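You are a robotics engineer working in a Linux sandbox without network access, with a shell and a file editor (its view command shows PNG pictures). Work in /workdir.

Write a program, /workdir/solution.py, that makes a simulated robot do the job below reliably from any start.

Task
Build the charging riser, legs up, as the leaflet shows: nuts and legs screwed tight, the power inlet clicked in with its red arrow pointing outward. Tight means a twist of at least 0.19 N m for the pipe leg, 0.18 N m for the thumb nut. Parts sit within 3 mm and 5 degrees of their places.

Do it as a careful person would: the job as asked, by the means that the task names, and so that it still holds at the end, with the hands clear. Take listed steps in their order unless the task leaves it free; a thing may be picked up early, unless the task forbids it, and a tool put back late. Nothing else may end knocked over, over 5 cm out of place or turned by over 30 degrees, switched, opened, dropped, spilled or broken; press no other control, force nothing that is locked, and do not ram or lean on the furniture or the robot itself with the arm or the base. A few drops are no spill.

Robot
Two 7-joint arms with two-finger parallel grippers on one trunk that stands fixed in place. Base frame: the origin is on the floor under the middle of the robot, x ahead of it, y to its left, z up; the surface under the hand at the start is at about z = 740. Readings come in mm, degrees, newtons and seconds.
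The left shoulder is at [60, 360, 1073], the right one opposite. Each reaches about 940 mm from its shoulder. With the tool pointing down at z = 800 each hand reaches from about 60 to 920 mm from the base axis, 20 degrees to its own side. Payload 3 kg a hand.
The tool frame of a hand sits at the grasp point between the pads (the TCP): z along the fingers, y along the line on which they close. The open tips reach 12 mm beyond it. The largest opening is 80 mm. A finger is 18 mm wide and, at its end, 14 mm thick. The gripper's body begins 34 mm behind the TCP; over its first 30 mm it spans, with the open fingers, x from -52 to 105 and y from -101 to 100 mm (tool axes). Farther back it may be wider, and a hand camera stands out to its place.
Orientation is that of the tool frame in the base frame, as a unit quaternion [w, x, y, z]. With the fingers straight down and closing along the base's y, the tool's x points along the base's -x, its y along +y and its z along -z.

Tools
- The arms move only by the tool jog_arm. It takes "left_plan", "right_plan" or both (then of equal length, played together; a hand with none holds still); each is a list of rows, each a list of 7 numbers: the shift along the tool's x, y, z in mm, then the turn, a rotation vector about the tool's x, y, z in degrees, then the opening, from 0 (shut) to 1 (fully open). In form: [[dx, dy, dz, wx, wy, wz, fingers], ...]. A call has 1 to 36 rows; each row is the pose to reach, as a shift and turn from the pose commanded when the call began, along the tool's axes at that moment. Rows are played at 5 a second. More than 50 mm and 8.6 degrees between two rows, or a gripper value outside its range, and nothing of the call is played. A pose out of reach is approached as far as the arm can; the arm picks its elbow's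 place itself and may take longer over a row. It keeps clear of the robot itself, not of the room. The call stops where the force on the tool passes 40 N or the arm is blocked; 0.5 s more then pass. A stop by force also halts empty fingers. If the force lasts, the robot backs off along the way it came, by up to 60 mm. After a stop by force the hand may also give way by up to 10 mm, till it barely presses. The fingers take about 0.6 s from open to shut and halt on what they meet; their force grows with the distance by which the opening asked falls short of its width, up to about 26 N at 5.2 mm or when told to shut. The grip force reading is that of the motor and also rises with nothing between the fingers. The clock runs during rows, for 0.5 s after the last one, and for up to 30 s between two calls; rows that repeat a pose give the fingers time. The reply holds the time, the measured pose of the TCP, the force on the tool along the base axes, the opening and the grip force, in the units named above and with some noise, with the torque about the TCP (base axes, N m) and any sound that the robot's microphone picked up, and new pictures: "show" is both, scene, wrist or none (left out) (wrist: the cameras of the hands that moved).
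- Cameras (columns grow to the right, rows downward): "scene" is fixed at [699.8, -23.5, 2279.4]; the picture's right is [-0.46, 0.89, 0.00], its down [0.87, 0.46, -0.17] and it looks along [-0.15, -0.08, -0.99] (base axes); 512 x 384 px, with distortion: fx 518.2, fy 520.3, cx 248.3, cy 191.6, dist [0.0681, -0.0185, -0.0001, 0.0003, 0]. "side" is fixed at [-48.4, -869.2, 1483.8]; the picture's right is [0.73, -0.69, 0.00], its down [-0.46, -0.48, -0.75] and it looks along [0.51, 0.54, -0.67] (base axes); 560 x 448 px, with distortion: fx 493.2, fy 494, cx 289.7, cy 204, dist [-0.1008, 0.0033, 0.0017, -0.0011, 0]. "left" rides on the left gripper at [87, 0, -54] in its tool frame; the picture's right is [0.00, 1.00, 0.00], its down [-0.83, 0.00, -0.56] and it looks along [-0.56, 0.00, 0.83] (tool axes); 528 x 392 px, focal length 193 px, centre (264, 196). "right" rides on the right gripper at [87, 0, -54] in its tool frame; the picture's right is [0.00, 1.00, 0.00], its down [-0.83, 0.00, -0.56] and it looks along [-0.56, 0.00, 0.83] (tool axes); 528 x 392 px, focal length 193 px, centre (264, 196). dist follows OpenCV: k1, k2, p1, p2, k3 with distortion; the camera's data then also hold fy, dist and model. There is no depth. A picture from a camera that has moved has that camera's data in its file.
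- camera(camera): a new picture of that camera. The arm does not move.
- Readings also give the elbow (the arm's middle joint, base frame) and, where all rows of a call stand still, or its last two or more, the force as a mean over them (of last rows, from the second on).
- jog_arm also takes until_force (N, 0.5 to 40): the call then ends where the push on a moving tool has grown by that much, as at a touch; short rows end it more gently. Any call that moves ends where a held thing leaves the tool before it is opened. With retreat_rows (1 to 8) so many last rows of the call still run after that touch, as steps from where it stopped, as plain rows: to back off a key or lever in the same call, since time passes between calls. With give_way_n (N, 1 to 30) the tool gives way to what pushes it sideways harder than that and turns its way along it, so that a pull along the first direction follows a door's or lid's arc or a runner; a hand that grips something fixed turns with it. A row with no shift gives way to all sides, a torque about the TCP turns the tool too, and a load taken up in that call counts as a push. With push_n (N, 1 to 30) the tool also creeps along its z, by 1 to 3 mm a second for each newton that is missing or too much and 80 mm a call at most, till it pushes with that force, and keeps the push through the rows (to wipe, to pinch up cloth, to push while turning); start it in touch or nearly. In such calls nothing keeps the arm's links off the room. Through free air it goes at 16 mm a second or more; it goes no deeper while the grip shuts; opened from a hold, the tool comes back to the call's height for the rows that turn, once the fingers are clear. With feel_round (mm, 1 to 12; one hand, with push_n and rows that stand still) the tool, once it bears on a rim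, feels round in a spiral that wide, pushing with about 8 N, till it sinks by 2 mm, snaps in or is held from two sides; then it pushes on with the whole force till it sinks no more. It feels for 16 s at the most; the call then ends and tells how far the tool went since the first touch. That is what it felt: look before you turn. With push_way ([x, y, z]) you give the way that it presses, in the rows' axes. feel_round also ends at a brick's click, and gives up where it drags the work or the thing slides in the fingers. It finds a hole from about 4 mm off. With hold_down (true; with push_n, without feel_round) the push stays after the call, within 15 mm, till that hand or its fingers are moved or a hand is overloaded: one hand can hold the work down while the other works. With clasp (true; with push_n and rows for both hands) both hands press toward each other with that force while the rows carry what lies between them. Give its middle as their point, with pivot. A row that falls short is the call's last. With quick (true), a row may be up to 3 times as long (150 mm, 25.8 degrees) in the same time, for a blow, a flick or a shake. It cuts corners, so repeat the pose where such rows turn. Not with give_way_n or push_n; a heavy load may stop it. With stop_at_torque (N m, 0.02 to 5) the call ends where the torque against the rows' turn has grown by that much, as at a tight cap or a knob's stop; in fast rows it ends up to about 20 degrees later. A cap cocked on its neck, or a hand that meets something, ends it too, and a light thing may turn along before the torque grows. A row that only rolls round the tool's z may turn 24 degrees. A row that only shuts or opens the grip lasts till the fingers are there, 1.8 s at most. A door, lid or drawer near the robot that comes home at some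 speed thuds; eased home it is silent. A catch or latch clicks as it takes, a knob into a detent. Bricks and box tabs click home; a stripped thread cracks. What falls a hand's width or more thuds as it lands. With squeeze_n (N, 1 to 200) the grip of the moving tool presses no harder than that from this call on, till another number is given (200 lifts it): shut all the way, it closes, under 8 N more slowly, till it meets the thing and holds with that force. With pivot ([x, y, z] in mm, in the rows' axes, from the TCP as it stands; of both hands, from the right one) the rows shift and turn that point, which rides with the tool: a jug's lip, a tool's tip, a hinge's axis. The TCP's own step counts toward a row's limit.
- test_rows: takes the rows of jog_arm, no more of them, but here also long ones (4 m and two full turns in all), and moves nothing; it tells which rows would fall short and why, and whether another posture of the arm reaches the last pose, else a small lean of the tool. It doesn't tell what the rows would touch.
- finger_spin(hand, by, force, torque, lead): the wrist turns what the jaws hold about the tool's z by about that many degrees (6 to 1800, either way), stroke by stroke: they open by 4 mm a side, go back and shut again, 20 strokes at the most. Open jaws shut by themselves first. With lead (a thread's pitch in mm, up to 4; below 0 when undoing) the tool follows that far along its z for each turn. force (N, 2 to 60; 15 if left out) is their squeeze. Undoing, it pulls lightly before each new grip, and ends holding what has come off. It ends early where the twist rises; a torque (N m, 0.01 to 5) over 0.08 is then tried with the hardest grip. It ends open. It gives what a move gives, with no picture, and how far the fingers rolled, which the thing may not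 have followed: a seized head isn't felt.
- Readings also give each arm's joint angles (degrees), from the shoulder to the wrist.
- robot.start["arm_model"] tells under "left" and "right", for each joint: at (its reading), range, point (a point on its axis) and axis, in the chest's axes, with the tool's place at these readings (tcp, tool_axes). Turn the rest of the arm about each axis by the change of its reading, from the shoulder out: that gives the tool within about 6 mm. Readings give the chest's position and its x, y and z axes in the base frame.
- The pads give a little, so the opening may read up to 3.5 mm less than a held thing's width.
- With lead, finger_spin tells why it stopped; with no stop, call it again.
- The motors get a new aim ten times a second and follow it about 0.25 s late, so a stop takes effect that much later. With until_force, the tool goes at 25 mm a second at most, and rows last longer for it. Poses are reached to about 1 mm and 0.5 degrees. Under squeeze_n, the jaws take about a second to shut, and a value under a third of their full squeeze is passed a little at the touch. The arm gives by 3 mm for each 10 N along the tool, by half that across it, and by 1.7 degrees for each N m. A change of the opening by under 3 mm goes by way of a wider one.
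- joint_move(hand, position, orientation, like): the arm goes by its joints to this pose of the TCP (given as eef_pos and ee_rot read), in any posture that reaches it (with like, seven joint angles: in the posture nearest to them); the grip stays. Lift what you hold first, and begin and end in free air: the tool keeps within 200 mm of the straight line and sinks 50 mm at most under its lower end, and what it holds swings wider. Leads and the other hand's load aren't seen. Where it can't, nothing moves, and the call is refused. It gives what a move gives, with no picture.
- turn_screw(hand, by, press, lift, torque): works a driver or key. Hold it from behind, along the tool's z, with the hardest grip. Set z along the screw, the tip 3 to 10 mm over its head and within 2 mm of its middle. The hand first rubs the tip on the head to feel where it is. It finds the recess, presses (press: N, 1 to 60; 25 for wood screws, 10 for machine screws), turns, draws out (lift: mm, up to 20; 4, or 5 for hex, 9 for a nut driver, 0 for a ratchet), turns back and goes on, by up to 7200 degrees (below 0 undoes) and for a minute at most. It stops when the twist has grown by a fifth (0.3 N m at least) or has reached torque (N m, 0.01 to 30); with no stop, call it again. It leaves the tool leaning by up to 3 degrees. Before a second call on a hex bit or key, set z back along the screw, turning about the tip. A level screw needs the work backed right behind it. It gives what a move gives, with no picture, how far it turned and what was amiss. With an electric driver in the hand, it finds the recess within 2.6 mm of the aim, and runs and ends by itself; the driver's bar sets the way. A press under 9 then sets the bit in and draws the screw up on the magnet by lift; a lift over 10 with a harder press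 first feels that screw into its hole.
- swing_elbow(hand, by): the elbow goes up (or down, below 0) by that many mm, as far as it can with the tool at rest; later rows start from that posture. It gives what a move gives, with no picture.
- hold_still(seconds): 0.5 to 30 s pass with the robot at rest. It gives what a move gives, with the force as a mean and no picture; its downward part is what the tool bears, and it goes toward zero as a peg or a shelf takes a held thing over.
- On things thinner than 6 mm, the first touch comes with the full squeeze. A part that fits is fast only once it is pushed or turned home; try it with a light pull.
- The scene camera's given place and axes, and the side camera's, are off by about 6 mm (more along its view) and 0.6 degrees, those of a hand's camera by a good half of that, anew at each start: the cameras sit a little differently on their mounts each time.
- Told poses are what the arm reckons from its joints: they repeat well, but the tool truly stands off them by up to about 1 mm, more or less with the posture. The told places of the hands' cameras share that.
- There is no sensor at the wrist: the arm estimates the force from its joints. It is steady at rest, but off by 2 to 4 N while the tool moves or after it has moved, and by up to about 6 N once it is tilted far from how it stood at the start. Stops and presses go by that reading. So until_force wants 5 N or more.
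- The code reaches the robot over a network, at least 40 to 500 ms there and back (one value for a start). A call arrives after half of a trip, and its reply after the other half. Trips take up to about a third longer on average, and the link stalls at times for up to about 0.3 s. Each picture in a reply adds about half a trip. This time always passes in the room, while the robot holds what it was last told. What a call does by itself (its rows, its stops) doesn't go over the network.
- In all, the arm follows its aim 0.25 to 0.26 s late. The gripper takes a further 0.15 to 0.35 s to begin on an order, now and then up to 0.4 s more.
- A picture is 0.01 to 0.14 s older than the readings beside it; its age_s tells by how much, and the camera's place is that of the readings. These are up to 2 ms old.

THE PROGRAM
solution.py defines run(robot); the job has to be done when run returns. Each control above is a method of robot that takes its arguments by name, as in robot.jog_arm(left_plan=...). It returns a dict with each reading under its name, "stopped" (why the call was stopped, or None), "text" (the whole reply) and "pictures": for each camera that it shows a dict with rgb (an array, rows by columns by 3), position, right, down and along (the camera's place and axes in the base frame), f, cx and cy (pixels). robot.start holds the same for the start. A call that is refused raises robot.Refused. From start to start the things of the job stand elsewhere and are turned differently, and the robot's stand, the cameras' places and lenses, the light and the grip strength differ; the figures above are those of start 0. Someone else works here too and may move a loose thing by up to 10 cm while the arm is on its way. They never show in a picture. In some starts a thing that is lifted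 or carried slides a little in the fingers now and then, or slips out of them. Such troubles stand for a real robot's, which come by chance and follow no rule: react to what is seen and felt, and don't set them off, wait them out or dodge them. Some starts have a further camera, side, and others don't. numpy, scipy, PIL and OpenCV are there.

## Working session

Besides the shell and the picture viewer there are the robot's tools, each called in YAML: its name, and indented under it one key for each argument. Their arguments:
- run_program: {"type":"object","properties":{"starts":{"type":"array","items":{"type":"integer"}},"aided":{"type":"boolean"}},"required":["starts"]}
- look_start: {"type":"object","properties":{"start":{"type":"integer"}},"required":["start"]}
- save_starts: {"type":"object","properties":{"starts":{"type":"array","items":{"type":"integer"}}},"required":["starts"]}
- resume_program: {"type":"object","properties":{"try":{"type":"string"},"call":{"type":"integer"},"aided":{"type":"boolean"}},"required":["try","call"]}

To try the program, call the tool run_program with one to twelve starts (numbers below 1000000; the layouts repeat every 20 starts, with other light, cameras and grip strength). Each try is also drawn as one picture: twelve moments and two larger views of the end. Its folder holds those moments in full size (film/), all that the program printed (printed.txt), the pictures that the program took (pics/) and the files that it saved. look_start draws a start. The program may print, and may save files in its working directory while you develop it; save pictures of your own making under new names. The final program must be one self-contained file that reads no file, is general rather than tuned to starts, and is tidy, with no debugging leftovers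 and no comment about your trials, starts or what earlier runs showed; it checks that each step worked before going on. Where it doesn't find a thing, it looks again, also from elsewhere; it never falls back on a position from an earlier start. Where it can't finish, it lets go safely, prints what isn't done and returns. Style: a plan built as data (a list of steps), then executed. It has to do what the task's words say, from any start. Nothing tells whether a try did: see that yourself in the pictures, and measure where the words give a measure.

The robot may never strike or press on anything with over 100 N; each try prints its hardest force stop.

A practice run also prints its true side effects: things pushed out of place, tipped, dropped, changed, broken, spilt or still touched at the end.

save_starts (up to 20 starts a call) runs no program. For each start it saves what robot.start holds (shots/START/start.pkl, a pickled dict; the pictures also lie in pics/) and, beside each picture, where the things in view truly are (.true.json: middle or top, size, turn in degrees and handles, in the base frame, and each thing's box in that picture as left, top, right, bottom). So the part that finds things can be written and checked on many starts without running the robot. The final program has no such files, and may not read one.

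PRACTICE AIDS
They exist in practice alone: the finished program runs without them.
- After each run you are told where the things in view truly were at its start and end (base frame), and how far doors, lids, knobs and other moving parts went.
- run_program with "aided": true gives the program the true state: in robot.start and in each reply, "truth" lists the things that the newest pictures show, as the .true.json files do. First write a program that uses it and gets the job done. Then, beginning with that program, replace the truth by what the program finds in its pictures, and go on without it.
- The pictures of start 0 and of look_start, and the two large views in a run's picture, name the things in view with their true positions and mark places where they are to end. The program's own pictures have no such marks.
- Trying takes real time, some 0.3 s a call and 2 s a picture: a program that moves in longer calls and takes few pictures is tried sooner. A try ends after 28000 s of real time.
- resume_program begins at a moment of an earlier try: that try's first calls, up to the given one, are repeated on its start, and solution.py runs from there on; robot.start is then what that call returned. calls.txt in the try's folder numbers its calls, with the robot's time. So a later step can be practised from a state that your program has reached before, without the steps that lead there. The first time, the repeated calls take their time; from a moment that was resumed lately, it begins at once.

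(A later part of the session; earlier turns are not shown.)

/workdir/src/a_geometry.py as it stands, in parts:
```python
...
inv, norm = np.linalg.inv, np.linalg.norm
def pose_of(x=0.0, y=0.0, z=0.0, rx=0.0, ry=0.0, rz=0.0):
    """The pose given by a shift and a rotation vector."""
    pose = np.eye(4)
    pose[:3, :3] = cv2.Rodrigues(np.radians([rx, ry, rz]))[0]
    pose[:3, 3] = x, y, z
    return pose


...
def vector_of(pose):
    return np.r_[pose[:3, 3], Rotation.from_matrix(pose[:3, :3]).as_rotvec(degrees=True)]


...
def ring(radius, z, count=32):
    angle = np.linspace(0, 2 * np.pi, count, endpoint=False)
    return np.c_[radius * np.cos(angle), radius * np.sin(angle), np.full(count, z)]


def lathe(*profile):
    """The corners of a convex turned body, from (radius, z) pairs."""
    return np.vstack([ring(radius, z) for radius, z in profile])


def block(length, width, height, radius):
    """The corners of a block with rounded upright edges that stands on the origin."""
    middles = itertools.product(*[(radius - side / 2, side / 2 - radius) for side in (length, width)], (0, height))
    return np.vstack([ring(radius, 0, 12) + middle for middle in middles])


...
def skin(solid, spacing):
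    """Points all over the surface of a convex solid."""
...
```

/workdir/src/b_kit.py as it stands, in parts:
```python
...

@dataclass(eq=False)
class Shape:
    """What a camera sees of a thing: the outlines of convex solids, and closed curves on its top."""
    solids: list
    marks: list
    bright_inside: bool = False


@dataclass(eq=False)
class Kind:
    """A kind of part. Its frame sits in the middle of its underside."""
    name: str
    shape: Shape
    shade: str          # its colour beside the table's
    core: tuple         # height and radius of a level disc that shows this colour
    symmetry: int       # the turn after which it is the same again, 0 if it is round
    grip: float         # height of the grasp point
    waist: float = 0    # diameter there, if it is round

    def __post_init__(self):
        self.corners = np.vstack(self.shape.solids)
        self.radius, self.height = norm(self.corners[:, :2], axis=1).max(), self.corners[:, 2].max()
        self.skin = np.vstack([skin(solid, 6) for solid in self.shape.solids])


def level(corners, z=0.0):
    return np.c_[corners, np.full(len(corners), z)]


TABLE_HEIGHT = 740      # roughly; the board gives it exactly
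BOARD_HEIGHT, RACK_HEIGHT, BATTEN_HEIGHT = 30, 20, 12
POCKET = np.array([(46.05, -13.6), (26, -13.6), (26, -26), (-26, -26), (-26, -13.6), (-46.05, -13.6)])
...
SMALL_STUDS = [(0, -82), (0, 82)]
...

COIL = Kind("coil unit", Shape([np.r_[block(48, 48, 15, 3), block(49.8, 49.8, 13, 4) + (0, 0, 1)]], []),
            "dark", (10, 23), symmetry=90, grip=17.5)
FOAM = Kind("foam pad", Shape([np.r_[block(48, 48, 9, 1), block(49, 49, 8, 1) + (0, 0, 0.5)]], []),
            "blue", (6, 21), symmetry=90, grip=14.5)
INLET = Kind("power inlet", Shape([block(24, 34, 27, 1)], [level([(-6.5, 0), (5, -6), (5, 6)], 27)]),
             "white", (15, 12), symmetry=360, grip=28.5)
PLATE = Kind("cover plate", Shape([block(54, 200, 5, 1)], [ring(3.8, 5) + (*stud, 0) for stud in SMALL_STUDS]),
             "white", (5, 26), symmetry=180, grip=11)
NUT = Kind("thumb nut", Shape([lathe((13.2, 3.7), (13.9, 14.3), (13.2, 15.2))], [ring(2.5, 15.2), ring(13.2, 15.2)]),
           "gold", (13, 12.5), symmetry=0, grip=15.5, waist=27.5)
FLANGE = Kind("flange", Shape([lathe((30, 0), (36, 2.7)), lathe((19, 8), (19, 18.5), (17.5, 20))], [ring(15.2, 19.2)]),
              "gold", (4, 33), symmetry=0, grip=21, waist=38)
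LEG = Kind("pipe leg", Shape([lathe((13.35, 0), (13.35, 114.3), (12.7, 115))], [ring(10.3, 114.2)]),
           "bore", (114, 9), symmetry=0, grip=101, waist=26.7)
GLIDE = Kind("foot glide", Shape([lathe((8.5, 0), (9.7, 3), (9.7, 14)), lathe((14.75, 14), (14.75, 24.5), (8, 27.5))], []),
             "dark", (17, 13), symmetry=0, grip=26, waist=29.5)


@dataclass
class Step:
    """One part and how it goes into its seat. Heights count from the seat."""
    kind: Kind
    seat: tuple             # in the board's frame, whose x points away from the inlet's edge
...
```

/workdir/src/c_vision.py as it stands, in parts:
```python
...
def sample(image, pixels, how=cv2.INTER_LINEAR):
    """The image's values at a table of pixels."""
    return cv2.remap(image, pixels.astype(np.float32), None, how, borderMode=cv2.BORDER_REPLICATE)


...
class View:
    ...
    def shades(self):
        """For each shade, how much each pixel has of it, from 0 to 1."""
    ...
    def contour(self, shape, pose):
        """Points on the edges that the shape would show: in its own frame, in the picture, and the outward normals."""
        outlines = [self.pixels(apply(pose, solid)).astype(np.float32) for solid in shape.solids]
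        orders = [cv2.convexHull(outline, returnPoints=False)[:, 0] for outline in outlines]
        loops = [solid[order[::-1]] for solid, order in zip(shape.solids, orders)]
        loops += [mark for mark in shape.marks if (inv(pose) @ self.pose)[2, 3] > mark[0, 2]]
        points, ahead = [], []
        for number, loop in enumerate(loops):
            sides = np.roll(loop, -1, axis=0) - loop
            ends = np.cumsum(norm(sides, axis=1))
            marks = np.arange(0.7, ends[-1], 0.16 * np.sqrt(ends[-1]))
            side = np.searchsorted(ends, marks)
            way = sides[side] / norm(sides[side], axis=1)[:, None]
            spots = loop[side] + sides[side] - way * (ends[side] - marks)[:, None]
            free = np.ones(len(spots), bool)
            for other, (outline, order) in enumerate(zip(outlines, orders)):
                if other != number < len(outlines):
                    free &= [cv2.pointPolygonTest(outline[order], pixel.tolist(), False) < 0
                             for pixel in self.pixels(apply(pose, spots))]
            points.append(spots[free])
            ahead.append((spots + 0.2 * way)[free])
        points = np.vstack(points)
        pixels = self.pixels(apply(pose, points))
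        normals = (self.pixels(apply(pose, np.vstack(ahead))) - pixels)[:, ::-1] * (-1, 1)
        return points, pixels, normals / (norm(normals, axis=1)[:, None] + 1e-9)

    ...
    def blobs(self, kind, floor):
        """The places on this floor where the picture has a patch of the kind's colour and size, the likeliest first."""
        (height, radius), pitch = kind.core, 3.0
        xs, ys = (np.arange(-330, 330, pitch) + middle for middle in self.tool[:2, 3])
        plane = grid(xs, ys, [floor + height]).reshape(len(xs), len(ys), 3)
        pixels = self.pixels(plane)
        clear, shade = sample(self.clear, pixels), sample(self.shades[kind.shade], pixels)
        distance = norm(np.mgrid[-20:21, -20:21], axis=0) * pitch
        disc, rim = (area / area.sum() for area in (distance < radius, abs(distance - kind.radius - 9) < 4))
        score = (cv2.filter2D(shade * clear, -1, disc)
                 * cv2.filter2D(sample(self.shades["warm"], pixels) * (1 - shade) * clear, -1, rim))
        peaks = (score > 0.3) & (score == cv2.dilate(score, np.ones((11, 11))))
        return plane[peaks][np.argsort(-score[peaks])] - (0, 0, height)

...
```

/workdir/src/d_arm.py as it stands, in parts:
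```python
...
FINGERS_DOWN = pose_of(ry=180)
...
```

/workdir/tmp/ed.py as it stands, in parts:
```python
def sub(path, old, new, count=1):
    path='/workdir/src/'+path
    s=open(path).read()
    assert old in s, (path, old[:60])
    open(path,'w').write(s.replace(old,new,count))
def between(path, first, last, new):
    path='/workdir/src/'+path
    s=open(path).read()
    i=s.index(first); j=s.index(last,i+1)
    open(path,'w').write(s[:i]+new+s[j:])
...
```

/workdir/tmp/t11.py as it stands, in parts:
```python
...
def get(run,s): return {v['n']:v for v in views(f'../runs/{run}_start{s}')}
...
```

```bash
cd /workdir; cat src/f_work.py
```

```text
# ---------------------------------------------------------------- the work

HIGH, LOW = 110, 45     # heights over a grasp from which the hand looks at the part
PRESS = 27              # N, with the fingertips
PROBES = [(0, 0, 0), *ring(1.1, 0, 6), *ring(2.2, 0, 10)]     # shifts with which a seat is felt for
TIGHT = 0.26            # N m
FINAL_TURN = 24         # with all the twist that the fingers have, as the torque reading is coarse


@dataclass
class Grasp:
    arm: Arm
    part: Part
    hold: np.ndarray        # the tool's pose in the part's frame
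    opening: float          # on the way down
    direct: bool            # whether it also reaches the seat
    cost: float

    @property
    def tool(self):
        return self.part.pose @ self.hold


def width_between(kind, hold):
    return kind.waist or np.ptp(kind.corners @ hold[:3, 1])


def holds(kind, height):
    """The ways to hold a part that stands so high over the table, each with its lean."""
    turns = {0: range(0, 360, 15), 180: (90, 270)}.get(kind.symmetry, range(0, 360, 90))
    for lean in (0, 12, -12, 24, -24, 36, -36):
        tips = TIPS * np.cos(np.radians(lean)) + 9 * np.sin(np.radians(abs(lean)))
        for turn in turns:
            yield abs(lean), pose_of(z=max(kind.grip, tips + 1.5 - height), rz=turn) @ pose_of(ry=lean) @ FINGERS_DOWN


class Assembler:
    def __init__(self, robot):
        self.robot = robot
        self.arms = [Arm(robot, "left"), Arm(robot, "right")]
        self.arm = None     # the one at work; the other keeps out of its way
        self.bench = None
        self.taken_from = None

    # -------- moving about

    def body(self, arm, tool, *openings):
        """Points on the hand and the forearm with the tool at this pose."""
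        points = apply(tool, np.vstack([HAND_SKIN, *[fingers_skin(opening) for opening in openings]]))
        joints = arm.linkage.posture(tool)
        return points if joints is None else np.vstack([points, arm.linkage.forearm_skin(joints)])

    def rest_pose(self, arm):
        x, y, _ = arm.linkage.shoulder
        return pose_of(x + 340, y + 230 * arm.outward, TABLE_HEIGHT + 310) @ FINGERS_DOWN

    def use(self, arm):
        """Makes this the arm at work."""
        for other in self.arms:
            if other is not arm and norm((other.pose - self.rest_pose(other))[:3, 3]) > 30:
                self.arm = other
                self.travel(self.rest_pose(other), 80)
        self.arm = arm

    def travel(self, goal, jaws=None):
        """Takes the hand up, across and down to the goal, no higher than the things on the way require."""
        arm = self.arm
        arm.raise_elbow()
        here, there = arm.linkage.posture(arm.aim), arm.linkage.posture(goal)
        if there is None:
            raise Trouble(f"a place is beyond the {arm.side} arm's reach")
        here = arm.joints if here is None else here
        roll = (there[6] - here[6]) * arm.linkage.roll_sign
        height = max(arm.aim[2, 3], goal[2, 3])
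        if self.bench:
            relief = self.bench.relief()
            for pose in line(arm.aim, goal, 12, roll)[:-1]:
                points = self.body(arm, pose, arm.opening, jaws or arm.opening)
                if arm.load:
                    points = np.vstack([points, apply(pose @ arm.load.pose, arm.load.kind.skin)])
                height = max(height, pose[2, 3] + 12 - relief.headroom(points, 12))
        twisted = abs(arm.joints - here).max() > 75 and norm((goal - arm.aim)[:2, 3]) > 60 and not arm.load
        if twisted:
            height = max(height + 50, TABLE_HEIGHT + 200)
        start, end = (raised(pose, height - pose[2, 3]) for pose in (arm.aim, goal))
        poses = line(arm.aim, start) + [start] if height > arm.aim[2, 3] + 1 else []
        if twisted and arm.linkage.reaches(end):
            arm.follow(poses, jaws)
            poses, roll, start = [], (0 if arm.repose(end) else roll), arm.aim
        poses += line(start, end, roll=roll) + [end]
        arm.follow(poses + (line(end, goal) + [goal] if height > goal[2, 3] + 0.1 else []), jaws)

    def look_from(self, goal):
        """A picture from the goal, or from as near it as the arm reaches."""
        for back in range(0, 300, 20):
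            pose = pose_of(-back) @ goal
            if self.arm.linkage.reaches(pose):
                self.travel(pose, 80)
                break
        return self.arm.look()

    # -------- finding things

    def find_board(self):
        for ahead, aside in ((None, None), (480, 200), (400, 330), (620, 200)):
            for self.arm in self.arms if ahead else []:
                self.travel(pose_of(ahead, aside * self.arm.outward, TABLE_HEIGHT + 320) @ FINGERS_DOWN)
            views = [arm.look() for arm in self.arms]
            board, score = spot(BOARD.marks, views, pose_of(550, 0, TABLE_HEIGHT + BOARD_HEIGHT), 350, range(-90, 90, 3))
            if score > 0.25:
                return max((board, board @ pose_of(rz=180)), key=lambda pose: sum(
                    fit(BOARD, [view], pose, [X, Y, Z, RX, RY, RZ], reaches=(8, 4, 2, 1.5))[1] for view in views))
        raise Trouble("the board is nowhere to be seen")

    def calibrate_camera(self, board):
        """Learns how the camera of the arm at work sits and how it shows the table. Returns the board's pose."""
        side, views = self.arm.outward, []
        for height, turn, tip, lean in ((160, 0, 0, -20), (100, -90, 0, -30), (100, -170, 0, 0), (110, -80, -30, 0)):
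            place = board[:3, 3] + (-30, 55 * side, height)
            views.append(self.look_from(pose_of(*place, tip * side, lean) @ pose_of(rz=turn * side) @ FINGERS_DOWN))
        board, agreement = calibrate(views, board)
        note("calibrated", vector_of(board), agreement, vector_of(self.arm.camera.mount))  #DEV
        if agreement < 0.7:
            raise Trouble("the pictures of the board do not agree")
        around = grid(range(-200, 180, 10), range(-290, 291, 10), [-BOARD_HEIGHT])
        around = apply(board, around[(abs(around[:, :2]) > (135, 250)).any(1)])
        colours = [sample(view.rgb, view.pixels(around)[None])[0][view.shows(view.pixels(around))] for view in views]
        self.arm.camera.table_colour = np.median(np.vstack(colours), axis=0)
        return board

    def overviews(self, board, turn=0):
        """Pictures of the side of the table that belongs to the arm at work."""
        side = self.arm.outward
        return [self.look_from(pose_of(*board[:3, 3] + (x, y * side, 220), rz=-turn * side) @ FINGERS_DOWN)
                for x, y in ((-120, 140), (90, 280), (140, 480), (-90, 460))]

    def survey(self):
        board, views = self.find_board(), []
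        for arm in self.arms:
            self.use(arm)
            board = self.calibrate_camera(board)
            views += self.overviews(board)
        self.bench = Bench(board)
        self.bench.find_fixtures(views)
        for view in views:
            self.bench.notice(view)
        note("parts", *[f"\n   {p.kind.name} {vector_of(p.pose)[[0, 1, 2, 5]].round()} {p.score:.2f}" for p in sorted(self.bench.loose, key=lambda p: p.kind.name)])  #DEV

    def search(self, kind):
        """Looks over the whole table, from ever other sides, till a part of this kind is seen."""
        for turn, arm in itertools.product((0, 90, 170), sorted(self.arms, key=lambda arm: arm is not self.arm)):
            if any(part.kind is kind for part in self.bench.loose):
                return
            self.use(arm)
            for view in self.overviews(self.bench.board, turn):
                self.bench.notice(view)
        if not any(part.kind is kind for part in self.bench.loose):
            raise Stuck(f"no {kind.name} is to be seen")

    # -------- planning

    def placings(self, arm, kind, hold, place, step=None):
        """The tool poses within reach that put a part, held like this, at the place."""
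        period = kind.symmetry if step and kind.symmetry else 20
        tools = [place @ pose_of(rz=turn) @ hold for turn in range(0, 360, period)]
        return [tool for tool in tools if not (step and step.slots and abs(tool[:3, 1] @ place[:3, 0]) < 0.7)
                and arm.linkage.reaches(tool)]

    def grasps(self, part, step):
        """The best grasp that each arm has for the part."""
        kind, relief, seat = part.kind, self.bench.relief(without=part), self.bench.seat(step)
        for arm in self.arms:
            best, direct, linkage = None, {}, arm.linkage
            for lean, hold in holds(kind, part.pose[2, 3] - self.bench.table):
                tool, width = part.pose @ hold, width_between(kind, hold)
                if best and best.cost < lean + 30 * bool(lean):
                    break
                if not (linkage.reaches(tool) and linkage.reaches(raised(tool, HIGH))):
                    continue
                room, opening = max((relief.elbow_room(self.body(arm, tool, width, width + gap)) + gap / 8, width + gap)
                                    for gap in (18, 8))
                key = hold.tobytes() if kind.symmetry else lean
                if key not in direct:
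                    direct[key] = not lean and bool(self.placings(arm, kind, hold, seat, step))
                wrist = abs(linkage.posture(tool)[6] - WRIST_MIDDLE) / WRIST_SPAN
                failures = sum(1 + 2 * (other.arm is arm) + 2 * np.allclose(other.hold, hold, atol=0.1)
                               for other in part.failed)
                cost = (lean + 30 * (not direct[key]) + 80 / room + 100 * (room < 2.5) + 3 * wrist ** 2 + 8 * failures
                        + 3 * (arm is not self.arm) + 20 * (linkage.bearing(tool) * arm.outward < -60)
                        + 60 * max(0, 0.55 - part.score) + norm((part.pose - seat)[:2, 3]) / 200)
                if not best or cost < best.cost:
                    best = Grasp(arm, part, hold, opening, direct[key], cost)
            if best:
                yield best

    def choose_grasp(self, step):
        self.search(step.kind)
        grasps = [grasp for part in self.bench.loose if part.kind is step.kind for grasp in self.grasps(part, step)]
        if not grasps:
            self.bench.loose = [part for part in self.bench.loose if part.kind is not step.kind]
            raise Trouble(f"no {step.kind.name} is within reach")
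        return min(grasps, key=lambda grasp: grasp.cost)

    # -------- picking up

    def look_at(self, grasp, height):
        """Looks at the part from over its grasp, and tells whether it still stands there."""
        part, bench = grasp.part, self.bench
        self.travel(raised(grasp.tool, height), grasp.opening)
        view = self.arm.look()
        if height == HIGH:
            bench.notice(view)
        pose, score = recognise(part.kind, view, [part.pose])
        note("look", part.kind.name, height, vector_of(inv(part.pose) @ pose), round(score, 2))  #DEV
        if score < 0.2:
            bench.loose.remove(part)
            if height != HIGH:
                bench.notice(self.look_from(raised(grasp.tool, HIGH)))
            raise Trouble(f"the {part.kind.name} is no longer where it was")
        part.pose = pose
        return view

    def pick_up(self, step):
        """Takes a part for the step into a hand, and tells whether that hand can seat it."""
        grasp = self.choose_grasp(step)
        arm, part, kind = grasp.arm, grasp.part, step.kind
        note("grasp", kind.name, arm.side, vector_of(grasp.tool @ FINGERS_DOWN), grasp.opening, grasp.direct, round(grasp.cost, 1))  #DEV
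        self.use(arm)
        part.failed.append(grasp)
        views = [self.look_at(grasp, height) for height in (HIGH, LOW)]
        free = [X, Y] + [RZ] * bool(kind.symmetry)
        pose, agreement = fit(kind.shape, views, part.pose, free + [Z])
        note("height", vector_of(inv(part.pose) @ pose), round(agreement, 2))  #DEV
        if abs((pose - part.pose)[2, 3]) > 3.5 and pose[2, 3] > self.bench.table and agreement > 0.6:
            part.pose = pose
        arm.play(line(arm.aim, raised(grasp.tool, 25)))
        if arm.feel_toward(grasp.tool):
            if arm.pose[2, 3] > grasp.tool[2, 3] + 5:
                raise Trouble(f"the fingers met something beside the {kind.name}")
            arm.move(raised(arm.aim, 1))
        arm.set_jaws(0)
        if abs(arm.opening + 1 - width_between(kind, grasp.hold)) > 3.5:
            raise Trouble(f"the fingers did not close on the {kind.name}")
        self.bench.loose.remove(part)
        self.taken_from = part.pose
        pose = arm.pose @ inv(grasp.hold)
        pose = pose_of(*pose[:2, 3], part.pose[2, 3], rz=yaw_of(pose))
        seen, score = fit(kind.shape, [arm.look()], pose, [X], pose_of(rz=yaw_of(arm.pose)), (6, 3, 1.5))
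        arm.load = Part(kind, inv(arm.pose) @ (seen if score > 0.4 else pose))
        note("gripped", vector_of(arm.load.pose @ grasp.hold), round(score, 2))  #DEV
        self.draw_out()
        return grasp.direct

    def draw_out(self):
        """Slides a part out from under whatever overhangs it, and lifts it."""
        arm, relief = self.arm, self.bench.relief()
        top = apply(arm.pose @ arm.load.pose, arm.load.kind.skin)
        top[:, 2] = top[:, 2].max()
        if arm.load.kind.height < BATTEN_HEIGHT and relief.headroom(top, 2) < 0:
            points = np.vstack([top - (0, 0, arm.load.kind.height - 2), self.body(arm, arm.pose, arm.opening)])
            shifts = np.vstack([ring(distance, 1, 16) for distance in (12, 20, 28, 36, 44)])
            shift = max(shifts, key=lambda shift: min(4, relief.elbow_room(points + shift)))
            arm.move(pose_of(*shift) @ arm.aim, stride=6)
        arm.move(raised(arm.aim, 30), stride=20)

    # -------- putting down

    def check_load(self):
        """Looks how the part sits in the fingers now, as it may have slid down or turned. Returns the picture."""
        arm, view = self.arm, self.arm.look()
        shape, pose = arm.load.kind.shape, arm.pose @ arm.load.pose
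        _, guess = view.match(shape, pose, 12)
        turned, agreement = fit(shape, [view], guess, [X, Y, Z, RY], arm.pose)
        guess = max((raised(pose, -drop) for drop in np.arange(-3, 9, 0.7)), key=lambda at: view.match(shape, at, 0)[0])
        slid, slid_agreement = fit(shape, [view], guess, [Z])
        note("load", vector_of(inv(arm.pose) @ turned @ inv(arm.load.pose)), round(agreement, 2), round((slid - pose)[2, 3], 2), round(slid_agreement, 2), "SLID" * bool(abs(slid - pose)[2, 3] > 1.2), "TURNED" * bool(slid_agreement < 0.55 * agreement))  #DEV
        if max(agreement, slid_agreement) > 0.4:
            is_turned = slid_agreement < (0.8 if arm.load.kind is PLATE else 0.55) * agreement
            arm.load.pose = inv(arm.pose) @ (turned if is_turned else slid)
        return view

    def let_go(self, gap=14):
        arm = self.arm
        arm.load = None
        arm.set_jaws(arm.opening + gap)
        arm.move(raised(arm.aim, LOW + 10), stride=20)

    def resting_place(self, step):
        """A pose for the held part on the table, if possible one from which it can be taken straight to its seat."""
        arm, kind, relief = self.arm, self.arm.load.kind, self.bench.relief()
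        upright = pose_of(z=kind.grip) @ FINGERS_DOWN
        takers = [other for other in self.arms if self.placings(other, kind, upright, self.bench.seat(step))]
        users = [arm] + takers[:1] * (arm not in takers)

        def cost(spot):
            place, room = spot
            strain = sum(max(0, abs(norm((place - user.linkage.shoulder)[:2]) - 560) - 170) for user in users)
            walled = relief.headroom(ring(110, 45) + place, 20) < 0
            return 2 * strain + 40 * walled + 3000 / min(room, 45) + norm(place - arm.pose[:3, 3]) / 10

        tried, found = [], []
        for place, _ in sorted(self.bench.free_spots(kind), key=cost):
            if len(tried) == 12 or any(norm(place - other) < 45 for other in tried):
                continue
            tried.append(place)
            tools = self.placings(arm, kind, inv(arm.load.pose), pose_of(*place))
            rooms = [relief.elbow_room(self.body(arm, raised(tool, 3), arm.opening, arm.opening + 14))
                     - self.roll_to(tool) / 100 for tool in tools]
            if tools and max(rooms) > 8:
                found.append(tools[np.argmax(rooms)] @ arm.load.pose)
                if any(grasp.direct and grasp.cost < 25 for grasp in self.grasps(Part(kind, found[-1]), step)):
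                    return found[-1]
        return found[0] if found else self.taken_from

    def set_down(self, step):
        arm, target = self.arm, self.resting_place(step)
        note("set down", vector_of(target))  #DEV
        self.travel(raised(target, 18) @ inv(arm.load.pose))
        self.check_load()
        arm.play(line(arm.aim, raised(target, 8) @ inv(arm.load.pose)))
        arm.feel_toward(raised(target, -4) @ inv(arm.load.pose))
        self.bench.record(Part(arm.load.kind, target))
        self.let_go()

    def roll_to(self, tool):
        return abs(self.arm.linkage.posture(tool)[6] - self.arm.joints[6])

    # -------- seating

    def gap(self, step):
        """How high the held part stands over its seat."""
        return (self.arm.pose @ self.arm.load.pose - self.bench.seat(step))[2, 3]

    def lower_in(self, step):
        """Lines the held part up with its seat and lowers it as far as it slides freely."""
        arm, bench = self.arm, self.bench
        tools, relief = self.placings(arm, step.kind, inv(arm.load.pose), bench.seat(step), step), bench.relief()
        if not tools:
            raise Trouble(f"the seat is out of reach with the {step.kind.name} held like this")

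        def worth(tool):
            wound_up = arm.linkage.roll_sign * (arm.linkage.posture(tool)[6] - WRIST_MIDDLE) < 0
            return relief.elbow_room(self.body(arm, tool)) + 3 * bool(step.pitch and wound_up) - self.roll_to(tool) / 100

        turn = inv(bench.seat(step)) @ max(tools, key=worth) @ arm.load.pose

        def tool_at(height, shift=()):
            return pose_of(*shift) @ raised(bench.seat(step), height) @ turn @ inv(arm.load.pose)

        for shifts in (PROBES[:7], PROBES):
            self.travel(tool_at(step.entry + 16))
            bench.follow_board(self.check_load(), Part(step.kind, arm.pose @ arm.load.pose))
            for shift in shifts:
                arm.move(tool_at(step.entry + 3, shift), stride=8)
                arm.feel_toward(tool_at(step.rest - 4, shift))
                note("touch gap", round(self.gap(step), 1), "rest", step.rest, "entry", step.entry, np.round(shift, 1))  #DEV
                if self.gap(step) < min(step.rest + 2.5, (step.rest + step.entry) / 2):
                    return
                arm.move(tool_at(step.entry + 3, shift), stride=8)
        raise Trouble(f"the {step.kind.name} does not go into its seat")

    def press_home(self, step):
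        """Presses on the part with shut fingers till it is down and, if it clicks, has clicked."""
        arm, top = self.arm, raised(self.bench.seat(step), step.kind.height)
        home = pose_of(*top[:2, 3], top[2, 3] + TIPS, rz=yaw_of(arm.aim @ FINGERS_DOWN)) @ FINGERS_DOWN
        arm.move(raised(home, step.entry + 25), 0)
        arm.move(raised(home, step.entry + 3))
        arm.feel_toward(raised(home, -3))
        for _ in range(4):
            arm.feel_toward(raised(home, -12), PRESS)
            gap = (arm.pose - home)[2, 3]
            note("pressed gap", round(gap, 1), arm.sounds)  #DEV
            is_home = -4.5 < gap < 1 and not (step.clicks and arm.sounds[-1:] not in (["snap"], ["click"]))
            if is_home:
                break
        arm.move(raised(home, LOW))
        arm.set_jaws(60)
        return is_home

    def screw_tight(self, step):
        """Turns the held part stroke by stroke, and tells whether it has twice withstood the tightening torque."""
        arm, stops, turned = self.arm, 0, 0
        arm.load, width, top = None, arm.opening, arm.pose[2, 3]
        thread, idle = 360 * step.rest / step.pitch, []
        while turned < thread + 900:
            if turned or arm.wrist_room(1) < 60:
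                arm.set_jaws(width + 8)
                arm.play(rolls(arm.aim, arm.wrist_room(-1)))
            angle, before = arm.wrist_room(1), arm.pose
            start = raised(arm.aim, top - step.pitch * min(thread, turned + angle) / 360 - arm.aim[2, 3])
            idle.append(arm.twist)      # the reading has an offset, and the stop counts from zero at the least
            growth = max(0.05, np.mean(idle) + TIGHT - max(0, arm.twist))
            stopped = arm.play([arm.aim, start] + rolls(start, angle), 0, stop_at_torque=float(growth))
            angle = wrapped(yaw_of(inv(before) @ arm.pose) - 150) + 150
            turned += max(angle, 10)
            note("stroke", round(angle), round(turned), stopped, (arm.pose - self.bench.seat(step))[:2, 3])  #DEV
            stops = stops + 1 if stopped else 0
            if stops >= (2 if turned > thread - 240 else 4) and angle < 60:
                arm.play(rolls(arm.aim, FINAL_TURN, 4))
                return True
        return False

    def is_seated(self, step, view):
        seat = self.bench.seat(step)
        pose, agreement = fit(step.kind.shape, [view], seat, [X, Y] + [RZ] * bool(step.kind.symmetry))
        high, high_agreement = fit(step.kind.shape, [view], seat, [Z], reaches=(6, 3, 1.5))
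        share = view.colour_share(step.kind, seat)
        note("seated?", vector_of(inv(seat) @ pose)[[0, 1, 5]], round(agreement, 2), "z %.1f %.2f" % ((high - seat)[2, 3], high_agreement), "colour %.2f" % share, "match %.2f" % view.match(step.kind.shape, seat, 2)[0])  #DEV
        return True

    def seat(self, step):
        arm = self.arm
        self.lower_in(step)
        if step.push:
            arm.feel_toward(raised(arm.aim, -self.gap(step) - 6), step.push)
            note("pushed gap", round(self.gap(step), 1))  #DEV
        if step.pitch and not self.screw_tight(step):
            note("NOT TIGHT")  #DEV
            print(f"The fingers slip on the {step.kind.name}; it may not be tight.")
        self.let_go(8 if step.slots else 14)
        if step.push and not self.press_home(step):
            note("NOT HOME")  #DEV
            print(f"The {step.kind.name} may not be quite home.")
        view = arm.look()
        self.bench.follow_board(view)
        if not self.is_seated(step, view):
            raise Trouble(f"the {step.kind.name} is not in its seat")
        self.bench.fitted.append(Part(step.kind, self.bench.seat(step)))

    # -------- carrying out the plan

    def recover(self, step):
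        """Frees the hand after some trouble, and looks round from above."""
        arm = self.arm
        arm.set_jaws(arm.jaws)
        if arm.load and arm.opening > 8:
            arm.move(raised(arm.aim, 40), stride=10)
            self.set_down(step)
            return
        arm.load = None
        if arm.jaws < arm.opening - 5:
            arm.set_jaws(arm.opening + 8)
        arm.move(raised(arm.aim, 40), stride=15)
        self.bench.notice(self.look_from(raised(arm.aim, max(0, self.bench.table + 190 - arm.aim[2, 3]))))

    def carry_out(self, step):
        for _ in range(7):
            try:
                if self.pick_up(step):
                    return self.seat(step)
                self.set_down(step)
            except Stuck:
                raise
            except Trouble as trouble:
                print(f"{step.kind.name}: {trouble}; trying again")
                note("TROUBLE", trouble)  #DEV
                self.recover(step)
        raise Stuck(f"the {step.kind.name} could not be fitted")

    def withdraw(self):
        if self.arm and self.arm.load:
            self.recover(PLAN[len(self.bench.fitted)])
        self.use(None)


def run(robot):
    assembler, done = Assembler(robot), 0
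    try:
        assembler.survey()
        for step in PLAN:
            note("STEP", done, step.kind.name, step.seat)  #DEV
            assembler.carry_out(step)
            done += 1
    except Trouble as trouble:
        print(f"Stopped: {trouble}. Not fitted: {', '.join(step.kind.name for step in PLAN[done:])}.")
    else:
        print("The riser is built.")
    try:
        assembler.withdraw()
    except Trouble as trouble:
        print(f"The hands could not be withdrawn: {trouble}.")
```

```bash
cd /workdir/tmp; for f in ed.py lib.py held.py t10.py t11.py t12.py t13.py t9.py pics.py around.py; do echo "=== $f"; cat $f; done; cat ../tr.sh; ls ../runs | tr '\n' ' '
```

```text
=== ed.py
def sub(path, old, new, count=1):
    path='/workdir/src/'+path
    s=open(path).read()
    assert old in s, (path, old[:60])
    open(path,'w').write(s.replace(old,new,count))
def between(path, first, last, new):
    path='/workdir/src/'+path
    s=open(path).read()
    i=s.index(first); j=s.index(last,i+1)
    open(path,'w').write(s[:i]+new+s[j:])
G,K,V,A,B,W='a_geometry.py','b_kit.py','c_vision.py','d_arm.py','e_bench.py','f_work.py'
=== lib.py
import sys,pickle,glob,json,time
exec(''.join(open('/workdir/src/'+f).read() for f in ('a_geometry.py','b_kit.py','c_vision.py','d_arm.py','e_bench.py','f_work.py')))
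VERBOSE=[0]
def note(*a):
    if VERBOSE[0]: print('##',*a)
def trace_call(*a): pass
def log_view(*a): pass
KINDS={k.name:k for k in (COIL,FOAM,INLET,PLATE,NUT,FLANGE,LEG,GLIDE)}
from mont import mont
np.set_printoptions(precision=2,suppress=True,linewidth=200)
CAM=np.eye(4);CAM[:3,:3]=Rotation.from_matrix(np.array([[0,1,0],[-.8272,0,-.5619],[-.5619,0,.8272]]).T).as_matrix();CAM[:3,3]=86.8,0,-53.2
def newcam():
    c=Camera.__new__(Camera);c.mount=CAM.copy();c.table_colour=np.float32([140,108,85]);return c
def mkview(p,cam,opening,tool=None):
    if tool is None: tool=pose_from(p['position'],[p['right'],p['down'],p['along']])@inv(CAM)
    v=View(p,cam,tool,opening);v.raw=p['rgb'];return v
def startviews(s):
    d=pickle.load(open(f'/workdir/shots/{s}/start.pkl','rb'))
    return [mkview(d['pictures'][k],newcam(),80) for k in ('left','right')]
def crop(v,shape,pose,S=360,text='',reach=1.5):
    P,uv,n=v.contour(shape,pose);sh=v.shows(uv);u=uv[sh] if sh.sum()>3 else uv.clip(0,500)
    c=(u.min(0)+u.max(0))/2;k=S/((u.max(0)-u.min(0)).max()*1.25+14)
    M=np.array([[k,0,S/2-k*c[0]],[0,k,S/2-k*c[1]]])
    im=cv2.warpAffine(v.raw,M,(S,S),flags=cv2.INTER_CUBIC)[:,:,::-1].copy()
    e=v.edges(shape,pose,reach)[1]
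    for q in e@M[:,:2].T+M[:,2]: cv2.circle(im,(int(round(q[0])),int(round(q[1]))),1,(0,255,0),-1)
    for q in uv[sh]@M[:,:2].T+M[:,2]: cv2.circle(im,(int(round(q[0])),int(round(q[1]))),1,(0,0,255),-1)
    cv2.putText(im,text,(2,14),0,.5,(255,0,255),1)
    return im
=== held.py
import sys,pickle,glob
from lib import *
NAMES={'coil unit':'charging coil unit','flange':'leg flange'}
def views(path):
    f=open(path+'/views.pkl','rb')
    while True:
        try: yield pickle.load(f)
        except Exception: return
if __name__=='__main__':
  for path in sys.argv[1:]:
    print(path)
    for v in views(path):
        if v['load'] and v['truth']:
            name,pose=v['load']; k=[k for k in KINDS if k.name==name][0] if isinstance(KINDS,(list,tuple)) else [k for k in KINDS.values() if k.name==name][0]
            est=apply(v['tool']@pose,(0,0,k.height/2))
            c=[t for t in v['truth'] if t['name']==NAMES.get(name,name)]
            if not c: continue
            t=min(c,key=lambda t:norm(np.array(t['centre'])-est))
            print('  ',v['n'],v['why'],name,(np.array(t['centre'])-est).round(1),'yaw',round(wrapped(t['yaw']-yaw_of(v['tool']@pose),90),1) if k.symmetry else '','tilt',t['tilt'])
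=== t10.py
from held import *
def mk(v):
    cam=newcam();cam.mount=v['mount'];cam.table_colour=v['colour']
    return mkview(v['picture'],cam,v['opening'],v['tool'])
if __name__=='__main__':
  ims=[]
  for s,ns in ((39,(21,31,36,41,46)),(20,(21,26,45)),(22,(41,46)),(27,(21,41))):
    for v in views(f'../runs/009_start{s}'):
        if v['n'] in ns and v['load']:
            w=mk(v);k=KINDS[v['load'][0]]
            ims.append(crop(w,k.shape,v['tool']@v['load'][1],440,f"{s} {v['n']}"))
  cv2.imwrite('o.png',np.vstack([np.hstack(ims[i:i+4]) for i in (0,4,8)]))
=== t11.py
from t10 import *
def get(run,s): return {v['n']:v for v in views(f'../runs/{run}_start{s}')}
def tri(rays):
    A=sum(np.eye(3)-np.outer(d,d) for o,d in rays);b=sum((np.eye(3)-np.outer(d,d))@o for o,d in rays)
    return np.linalg.solve(A,b)
if __name__=='__main__':
  HOLE=Shape([],[ring(2.8,12)])
  for s,firsts in ((39,(52,58,64,69,75,81)),(35,(52,58,64,70,75,81))):
    D=get('012',s)
    for f in firsts:
        rays=[]
        for n in (f,f+1,f+2):
            w=mk(D[n]);p=recognise(NUT,w,[pose_of(*D[f+2]['tool'][:2,3],740.4)])[0]
            p=fit(HOLE,[w],p,[X,Y])[0];c=apply(p,(0,0,12));o=w.pose[:3,3];rays.append((o,(c-o)/norm(c-o)))
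        a,b=tri(rays[:2]),tri(rays)
        print(s,f,a[2].round(1),b[2].round(1),apply(inv(D[f+2]['tool']),b))
=== t12.py
from t11 import *
def nut(p):
    r0,z0,r1,z1,r2,z2,rh=p
    return Shape([lathe((r0,z0),(r1,z1),(r2,z2))],[ring(rh,z2),ring(r2,z2)])
p=np.array([13.6,3.7,13.7,14.3,13.0,15.2,2.7]);sets=[]
for s,firsts in ((39,(52,58,64,69,75,81)),(35,(52,58,64,70))):
    D=get('012',s)
    for f in firsts:
        ws=[mk(D[n]) for n in (f,f+1,f+2)]
        pose=ws[1].match(nut(p),pose_of(*D[f+2]['tool'][:2,3],740.4),9)[1]
        sets.append((ws,pose))
def score(p):
    t=0
    for ws,pose in sets:
        for w in ws:
            q,a=fit(nut(p),[w],pose,[X,Y],reaches=(3,1.5));t+=a
    return t/len(sets)/3
def joint(p):
    return np.array([(lambda q,a:(q[2,3]-740.4,a))(*fit(nut(p),ws,pose,[X,Y,Z])) for ws,pose in sets]).T
best=score(p);print(best,joint(p))
for it in range(2):
  for i in (0,1,2,3,4,6):
    for d in (.2,-.2):
        while True:
            q=p.copy();q[i]+=d*(2 if i in(1,3) else 1);s=score(q)
            if s>best+.002: best,p=s,q
            else: break
  print(best,p)
print(joint(p))
=== t13.py
from t11 import *
VERBOSE[0]=1
class FakeArm: pass
for run,s in (('012',39),('009',39),('009',22)):
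  D=get(run,s)
  for n,v in D.items():
    if v['why']=='check_load' and D[n-1]['why']=='pick_up':
        k=KINDS[v['load'][0]];g=D[n-1];old=g['tool']@v['load'][1]
        hold=pose_of(z=k.grip,rz=round(yaw_of(inv(v['load'][1])@FINGERS_DOWN)/15)*15)@FINGERS_DOWN
        pose=g['tool']@inv(hold);pose=pose_of(*pose[:2,3],old[2,3] if k is not NUT else 740.4,rz=yaw_of(pose))
        seen,score=fit(k.shape,[mk(g)],pose,[X],pose_of(rz=yaw_of(g['tool'])),(6,3,1.5))
        print(s,n,k.name,vector_of(inv(g['tool'])@seen@hold)[:3],round(score,2),'old',vector_of(v['load'][1]@hold)[:2],end=' ')
        a=Assembler.__new__(Assembler);a.arm=FakeArm();a.arm.pose=v['tool'];a.arm.load=Part(k,inv(g['tool'])@seen);a.arm.look=lambda:mk(v)
        a.check_load()
D=get('012',39);b=Bench(pose_of(626,-132,770.4,rz=-6))
for n,v in D.items():
    if v['why']=='seat':
        st=PLAN[len(b.fitted)];b.fitted.append(Part(st.kind,b.seat(st)));b.follow_board(mk(v))
    elif v['why']=='check_load' and D[n+1]['why']=='seat': b.follow_board(mk(v),Part(KINDS[v['load'][0]],v['tool']@v['load'][1]))
=== t9.py
from t3 import *
from truth import things
from collections import Counter
for s in map(int,sys.argv[1:]):
    o=load8(s);V=o['left'][1]+o['right'][1];t=time.time()
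    b=Bench(o['right'][0]);b.find_fixtures(V)
    for v in V: b.notice(v)
    print(s,'%.1fs'%(time.time()-t),{k:[round(float(p.score),2) for p in b.loose if p.kind.name==k] for k in KINDS})
    class R: start=pickle.load(open(f'../shots/{s-20}/start.pkl','rb'))
    A=Assembler(R);A.bench=b;out=[];t=time.time()
    print([(vector_of(inv(b.board)@p.pose)[:2].round(),p.pose[:2,3].round()) for p in b.loose if p.kind is NUT])
    for st in PLAN:
        if not any(p.kind is st.kind for p in b.loose): out.append('NONE');continue
        g=A.choose_grasp(st);A.arm=g.arm;b.loose.remove(g.part);b.fitted.append(Part(st.kind,b.seat(st)))
        out.append('%s%s%s:%d'%(g.arm.side[0],'' if g.direct else '*','L%d'%(180.5-tilt_of(g.tool)) if tilt_of(g.tool)<175 else '',g.cost))
    print('    ',*out,'%.1fs'%(time.time()-t),len(b.free_spots(NUT)))
=== pics.py
# pics.py run:start:n,n,n ... [zoom] : raw pictures (central crop)
from held import *
import os
Zm=float(os.environ.get('Z',1));ims=[]
for a in sys.argv[1:]:
    run,s,ns=a.split(':');ns=list(map(int,ns.split(',')))
    for v in views(f'../runs/{run}_start{s}'):
        if v['n'] in ns:
            im=v['picture']['rgb'][:,:,::-1];cy=int(os.environ.get('CY',196 if Zm==1 else 130))
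            M=np.array([[Zm,0,264-Zm*264],[0,Zm,196-Zm*cy]],float)
            im=cv2.warpAffine(im,M,(528,392),flags=cv2.INTER_CUBIC);cv2.putText(im,f"{s} {v['n']} {v['why']}",(2,14),0,.5,(255,0,255),1);ims.append(im)
while len(ims)%3: ims.append(ims[0]*0)
cv2.imwrite('o.png',np.vstack([np.hstack(ims[i:i+3]) for i in range(0,len(ims),3)]))
=== around.py
# around.py run:start:n:x,y,z[:half] ... crops round a world point
from t10 import *
ims=[];cache={}
for a in sys.argv[1:]:
    run,s,n,p,*h=a.split(':');h=float(h[0]) if h else 35
    D=cache.get((run,s)) or cache.setdefault((run,s),{v['n']:v for v in views(f'../runs/{run}_start{s}')})
    for n in map(int,n.split(',')):
        w=mk(D[n]);P=np.array(eval(p),float);c=w.pixels(P);k=150/(h*w.focus/(inv(w.pose)@np.r_[P,1])[2])
        im=cv2.warpAffine(w.raw,np.array([[k,0,150-k*c[0]],[0,k,150-k*c[1]]]),(300,300),flags=cv2.INTER_CUBIC)[:,:,::-1].copy()
        cv2.putText(im,f"{s} {n}",(2,14),0,.5,(255,0,255),1);ims.append(im)
while len(ims)%6: ims.append(ims[0]*0)
cv2.imwrite('o.png',np.vstack([np.hstack(ims[i:i+6]) for i in range(0,len(ims),6)]))
#!/bin/bash
# tr.sh run start fromstep tostep [notes]
awk "/STEP $3 /{f=1} /STEP $4 /{f=0} f" runs/$1_start$2/trace.txt | sed 's/ j [-0-9 ]*/ /; s/  */ /g; s/stopped in row //; s/(.* hand): //' | cut -c1-${W:-200}
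002_start0 003_start0 004_start0 005_start0 006_start0 007_start0 008_start22 008_start24 008_start27 008_start30 008_start34 008_start35 008_start37 008_start39 009_start20 009_start21 009_start22 009_start23 009_start24 009_start27 009_start35 009_start39 010_start20 011_start21 011_start23 011_start25 011_start26 011_start27 011_start28 011_start29 011_start31 011_start35 011_start39 012_start35 012_start39 013_start21 013_start23 013_start24 013_start27 013_start30 013_start32 013_start33 013_start36 013_start38 013_start39 014_start30 015_start30 016_start30 017_start30 018_start42 018_start45 018_start48 
```

```bash
cd /workdir/tmp; python around.py 018:42:72,73:$(python - <<'E'
from t11 import *
D=get('018',42)
for n in (21,22,23,24,36,37,38,39,43,44,45,46,50,51,52,53,64,65,66,67,71,72,73,74,78,79,80,81,106,107,108,109):
    v=D[n];print(n,v['why'],vector_of(v['tool']@FINGERS_DOWN).round(),file=sys.stderr)
t=D[72]['tool'];print('%d,%d,750'%(t[0,3],t[1,3]))
E
); cat ../src/exp7.py; cat ../runs/018_start42/printed.txt | cut -c1-200
```

```text
def run(robot):
    a = Assembler(robot)
    a.survey()
    b = a.bench
    rng = np.random.default_rng(int(b.board[0, 3] + 1000 + b.board[1, 3] * 3))
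    for kind, where, lean, height in ((LEG, "table", 10, 50), (GLIDE, "table", 0, 150), (NUT, "table", 60, 90), (INLET, "table", 60, 90), (COIL, "edge", 0, 45),
                                      (FLANGE, "edge", 0, 70), (LEG, "board", 3, 70), (GLIDE, "board", 0, 160), (NUT, "edge", 0, 70), (FOAM, "edge", 0, 45),
                                      (COIL, "table", 70, 120), (FLANGE, "table", 75, 130), (GLIDE, "table", 20, 160), (LEG, "edge", 0, 60), (PLATE, "edge", 0, 60)):
        try:
            step = next(s for s in PLAN if s.kind is kind)
            note("STEP", 0, kind.name, where, lean, height)
            a.pick_up(step)
            arm = a.arm
            if where == "table":
                place = a.resting_place(step)[:3, 3]
            elif where == "board":
                place = apply(b.board, (rng.uniform(-60, 60), arm.outward * rng.uniform(90, 130), -30))
            else:
                place = apply(b.board, (rng.uniform(-80, 80), arm.outward * 215, -30) if rng.random() < 0.5 else (102, arm.outward * rng.uniform(0, 190), -30))
            tools = [pose_of(*place[:2], place[2] + height, rz=yaw) @ pose_of(ry=lean) @ pose_of(z=kind.grip) @ FINGERS_DOWN for yaw in range(0, 360, 30)]
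            relief = b.relief()
            tools = [t for t in tools if arm.linkage.reaches(t) and relief.elbow_room(a.body(arm, t, 80)) >= 8]
            tool = tools[rng.integers(len(tools))] if tools else raised(arm.aim, 100)
            a.travel(tool)
            arm.load = None
            arm.set_jaws(80)
            arm.call("hold_still", seconds=2)
            a.look_from(pose_of(*tool[:2, 3], b.table + 250, rz=0) @ FINGERS_DOWN)
            for yaw in (0, -110 * arm.outward, 130 * arm.outward):
                a.look_from(pose_of(*tool[:2, 3], b.table + 150, rz=yaw) @ FINGERS_DOWN)
        except Trouble as t:
            note("TROUBLE", t)
            a.arm.load = None
            try:
                a.arm.set_jaws(80)
                a.arm.move(raised(a.arm.aim, 60))
            except Trouble:
                pass
    for arm in a.arms:
        a.use(arm)
        a.overviews(b.board)21 look_from [747. 420. 991.   0.   0.  -0.]
22 look_from [747. 420. 891.   0.   0.  -0.]
23 look_from [ 747.  420.  891.   -0.    0. -110.]
24 look_from [ 747.  420.  891.   -0.    0. -110.]
36 look_from [ 440. -471.  991.    0.    0.   -0.]
37 look_from [ 440. -470.  891.    0.    0.   -0.]
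38 look_from [ 440. -471.  892.    0.   -0.  110.]
39 look_from [ 440. -471.  892.    0.   -0.  110.]
43 look_from [ 489. -194.  991.   -0.    0.   -0.]
44 look_from [ 489. -193.  891.   -0.    0.   -0.]
45 look_from [ 489. -194.  891.    0.    0.  110.]
46 look_from [ 489. -194.  891.    0.    0.  110.]
50 look_from [ 507. -196.  991.    0.   -0.    0.]
51 look_from [ 507. -196.  891.    0.   -0.    0.]
52 look_from [ 507. -196.  891.    0.    0.  110.]
53 look_from [ 507. -196.  891.    0.    0.  110.]
64 look_from [545. 110. 991.   0.  -0.  -0.]
65 look_from [545. 111. 891.   0.   0.  -0.]
66 look_from [ 545.  111.  891.   -0.    0. -110.]
67 look_from [405. 110. 891.   0.   0. 130.]
71 look_from [638.  98. 991.  -0.   0.  -0.]
72 look_from [638.  99. 891.   0.  -0.  -0.]
73 look_from [ 638.   99.  890.   -0.    0. -110.]
74 look_from [418.  99. 891.  -0.  -0. 130.]
78 look_from [627.   2. 991.   0.  -0.   0.]
79 look_from [627.   2. 891.   0.  -0.   0.]
80 look_from [627.   1. 891.  -0.  -0. 110.]
81 look_from [ 567.    2.  892.   -0.    0. -130.]
106 look_from [636.  76. 991.   0.   0.   0.]
107 look_from [636.  76. 891.   0.   0.   0.]
108 look_from [ 636.   77.  891.    0.    0. -110.]
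109 look_from [456.  77. 891.   0.  -0. 130.]
```

```bash
cd /workdir/tmp; cat > e20.py <<'E'
from ed import *
between(K,'@dataclass(eq=False)\nclass Kind','def level(','''@dataclass(eq=False)
class Kind:
    """A kind of part. Its frame sits in the middle of its underside."""
    name: str
    shape: Shape
    shade: str          # its colour beside the table's
    core: tuple         # height and radius of a level disc by whose colour it is spotted from above
    symmetry: int       # the turn after which it is the same again, 0 if it is round
    hub: float          # height at which the fingers take it
    grip: float         # height of the grasp point
    waist: float = 0    # diameter at the hub, if it is round
    most_tilt: int = 180

    def __post_init__(self):
        self.corners = np.vstack(self.shape.solids)
        self.radius, self.height = norm(self.corners[:, :2], axis=1).max(), self.corners[:, 2].max()
        self.middle = np.array([0, 0, self.height / 2])
        self.size = norm(self.corners - self.middle, axis=1).max()
        self.skin = np.vstack([skin(solid, 6) for solid in self.shape.solids])
        self.core_shade = "bore" if self.height > 4 * self.radius else self.shade

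    def attitudes(self):
        """The ways in which it may have come to lie, as poses that have its middle at the origin."""
        step = min(22.5, 600 / self.size)
        for tilt in (0, 22, 45, 68, 90, 112, 180):
            yaws = np.arange(0, 360 if tilt % 180 else self.symmetry or 1, step) if tilt <= self.most_tilt else []
            for yaw, spin in itertools.product(yaws, range(0, tilt % 180 and self.symmetry or 1, 90)):
                yield pose_of(rz=yaw) @ pose_of(ry=tilt) @ pose_of(*-self.middle, rz=spin)


''')
between(K,'COIL = Kind(','@dataclass\nclass Step','''COIL = Kind("coil unit", Shape([np.r_[block(48, 48, 15, 3), block(49.8, 49.8, 13, 4) + (0, 0, 1)]],
                               [ring(8.25, 15), ring(15.5, 15)]),
            "dark", (10, 23), symmetry=90, hub=7.5, grip=17.5)
FOAM = Kind("foam pad", Shape([np.r_[block(48, 48, 9, 1), block(49, 49, 8, 1) + (0, 0, 0.5)]], []),
            "blue", (6, 21), symmetry=90, hub=4.5, grip=14.5, most_tilt=90)
INLET = Kind("power inlet", Shape([block(24, 34, 27, 1)], [level([(-6.5, 0), (5, -6), (5, 6)], 27)]),
             "white", (15, 12), symmetry=360, hub=13.5, grip=28.5)
PLATE = Kind("cover plate", Shape([block(54, 200, 5, 1)], [ring(3.8, 5) + (*stud, 0) for stud in SMALL_STUDS]),
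             "white", (5, 26), symmetry=180, hub=2.5, grip=11, most_tilt=45)
NUT = Kind("thumb nut", Shape([lathe((13.3, 4.7), (13.9, 5.5), (13.9, 14.3), (13.2, 15.2)), lathe((7.3, 0), (7.3, 4.7))],
                              [ring(2.5, 15.2), ring(13.2, 15.2)], [ring(2.5, 0), ring(7.3, 0), ring(13.3, 4.7)]),
           "gold", (13, 12.5), symmetry=0, hub=9.5, grip=15.5, waist=27.5)
FLANGE = Kind("flange", Shape([lathe((30, 0), (36, 2.7)), lathe((19, 8), (19, 18.5), (17.5, 20))],
                              [ring(15.2, 19.2)], [ring(5.5, 0)]),
              "gold", (4, 33), symmetry=0, hub=14, grip=21, waist=38)
LEG = Kind("pipe leg", Shape([lathe((13.35, 0), (13.35, 114.3), (12.7, 115))], [ring(10.3, 114.2)], [ring(4.5, 0)]),
           "gold", (114, 9), symmetry=0, hub=95, grip=101, waist=26.7)
GLIDE = Kind("foot glide", Shape([lathe((8.5, 0), (9.7, 3), (9.7, 14)), lathe((14.75, 14), (14.75, 24.5), (8, 27.5))], []),
             "dark", (17, 13), symmetry=0, hub=19.25, grip=26, waist=29.5)


''')
sub(K,'''    """What a camera sees of a thing: the outlines of convex solids, and closed curves on its top."""
    solids: list
    marks: list
''','''    """What a camera sees of a thing: the outlines of convex solids, and closed curves on its top and underside."""
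    solids: list
    marks: list
    under_marks: list = ()
''')
sub(V,'''        loops += [mark for mark in shape.marks if (inv(pose) @ self.pose)[2, 3] > mark[0, 2]]
''','''        eye = (inv(pose) @ self.pose)[2, 3]
        loops += [mark for mark in shape.marks if eye > mark[0, 2] + 15]
        loops += [mark[::-1] for mark in shape.under_marks if eye < mark[0, 2] - 15]
''')
sub(V,"sample(self.shades[kind.shade], pixels)\n","sample(self.shades[kind.core_shade], pixels)\n")
E
python e20.py; grep -n "marks" ../src/*.py | grep -v exp; python - <<'E'
from t11 import *
D=get('013',30)
for n,v in D.items():
    if v['why']=='check_load':
        print(v['load'][0], (inv(v['load'][1])@v['mount'])[2,3].round(), KINDS[v['load'][0]].height)
E
```

```text
../src/b_kit.py:9:    marks: list
../src/b_kit.py:10:    under_marks: list = ()
../src/c_vision.py:93:        loops += [mark for mark in shape.marks if eye > mark[0, 2] + 15]
../src/c_vision.py:94:        loops += [mark[::-1] for mark in shape.under_marks if eye < mark[0, 2] - 15]
../src/c_vision.py:99:            marks = np.arange(0.7, ends[-1], 0.16 * np.sqrt(ends[-1]))
../src/c_vision.py:100:            side = np.searchsorted(ends, marks)
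../src/c_vision.py:102:            spots = loop[side] + sides[side] - way * (ends[side] - marks)[:, None]
../src/f_work.py:111:            board, score = spot(BOARD.marks, views, pose_of(550, 0, TABLE_HEIGHT + BOARD_HEIGHT), 350, range(-90, 90, 3))
coil unit 69.0 15.0
coil unit 70.0 15.0
foam pad 66.0 9.0
foam pad 66.0 9.0
power inlet 80.0 27.0
cover plate 63.0 5.0
thumb nut 66.0 15.2
thumb nut 67.0 15.2
flange 72.0 20.0
flange 72.0 20.0
flange 73.0 20.0
flange 72.0 20.0
pipe leg 152.0 115.0
pipe leg 153.0 115.0
pipe leg 153.0 115.0
pipe leg 154.0 115.0
foot glide 78.0 27.5
foot glide 77.0 27.5
foot glide 78.0 27.5
foot glide 119.0 27.5
foot glide 77.0 27.5
```

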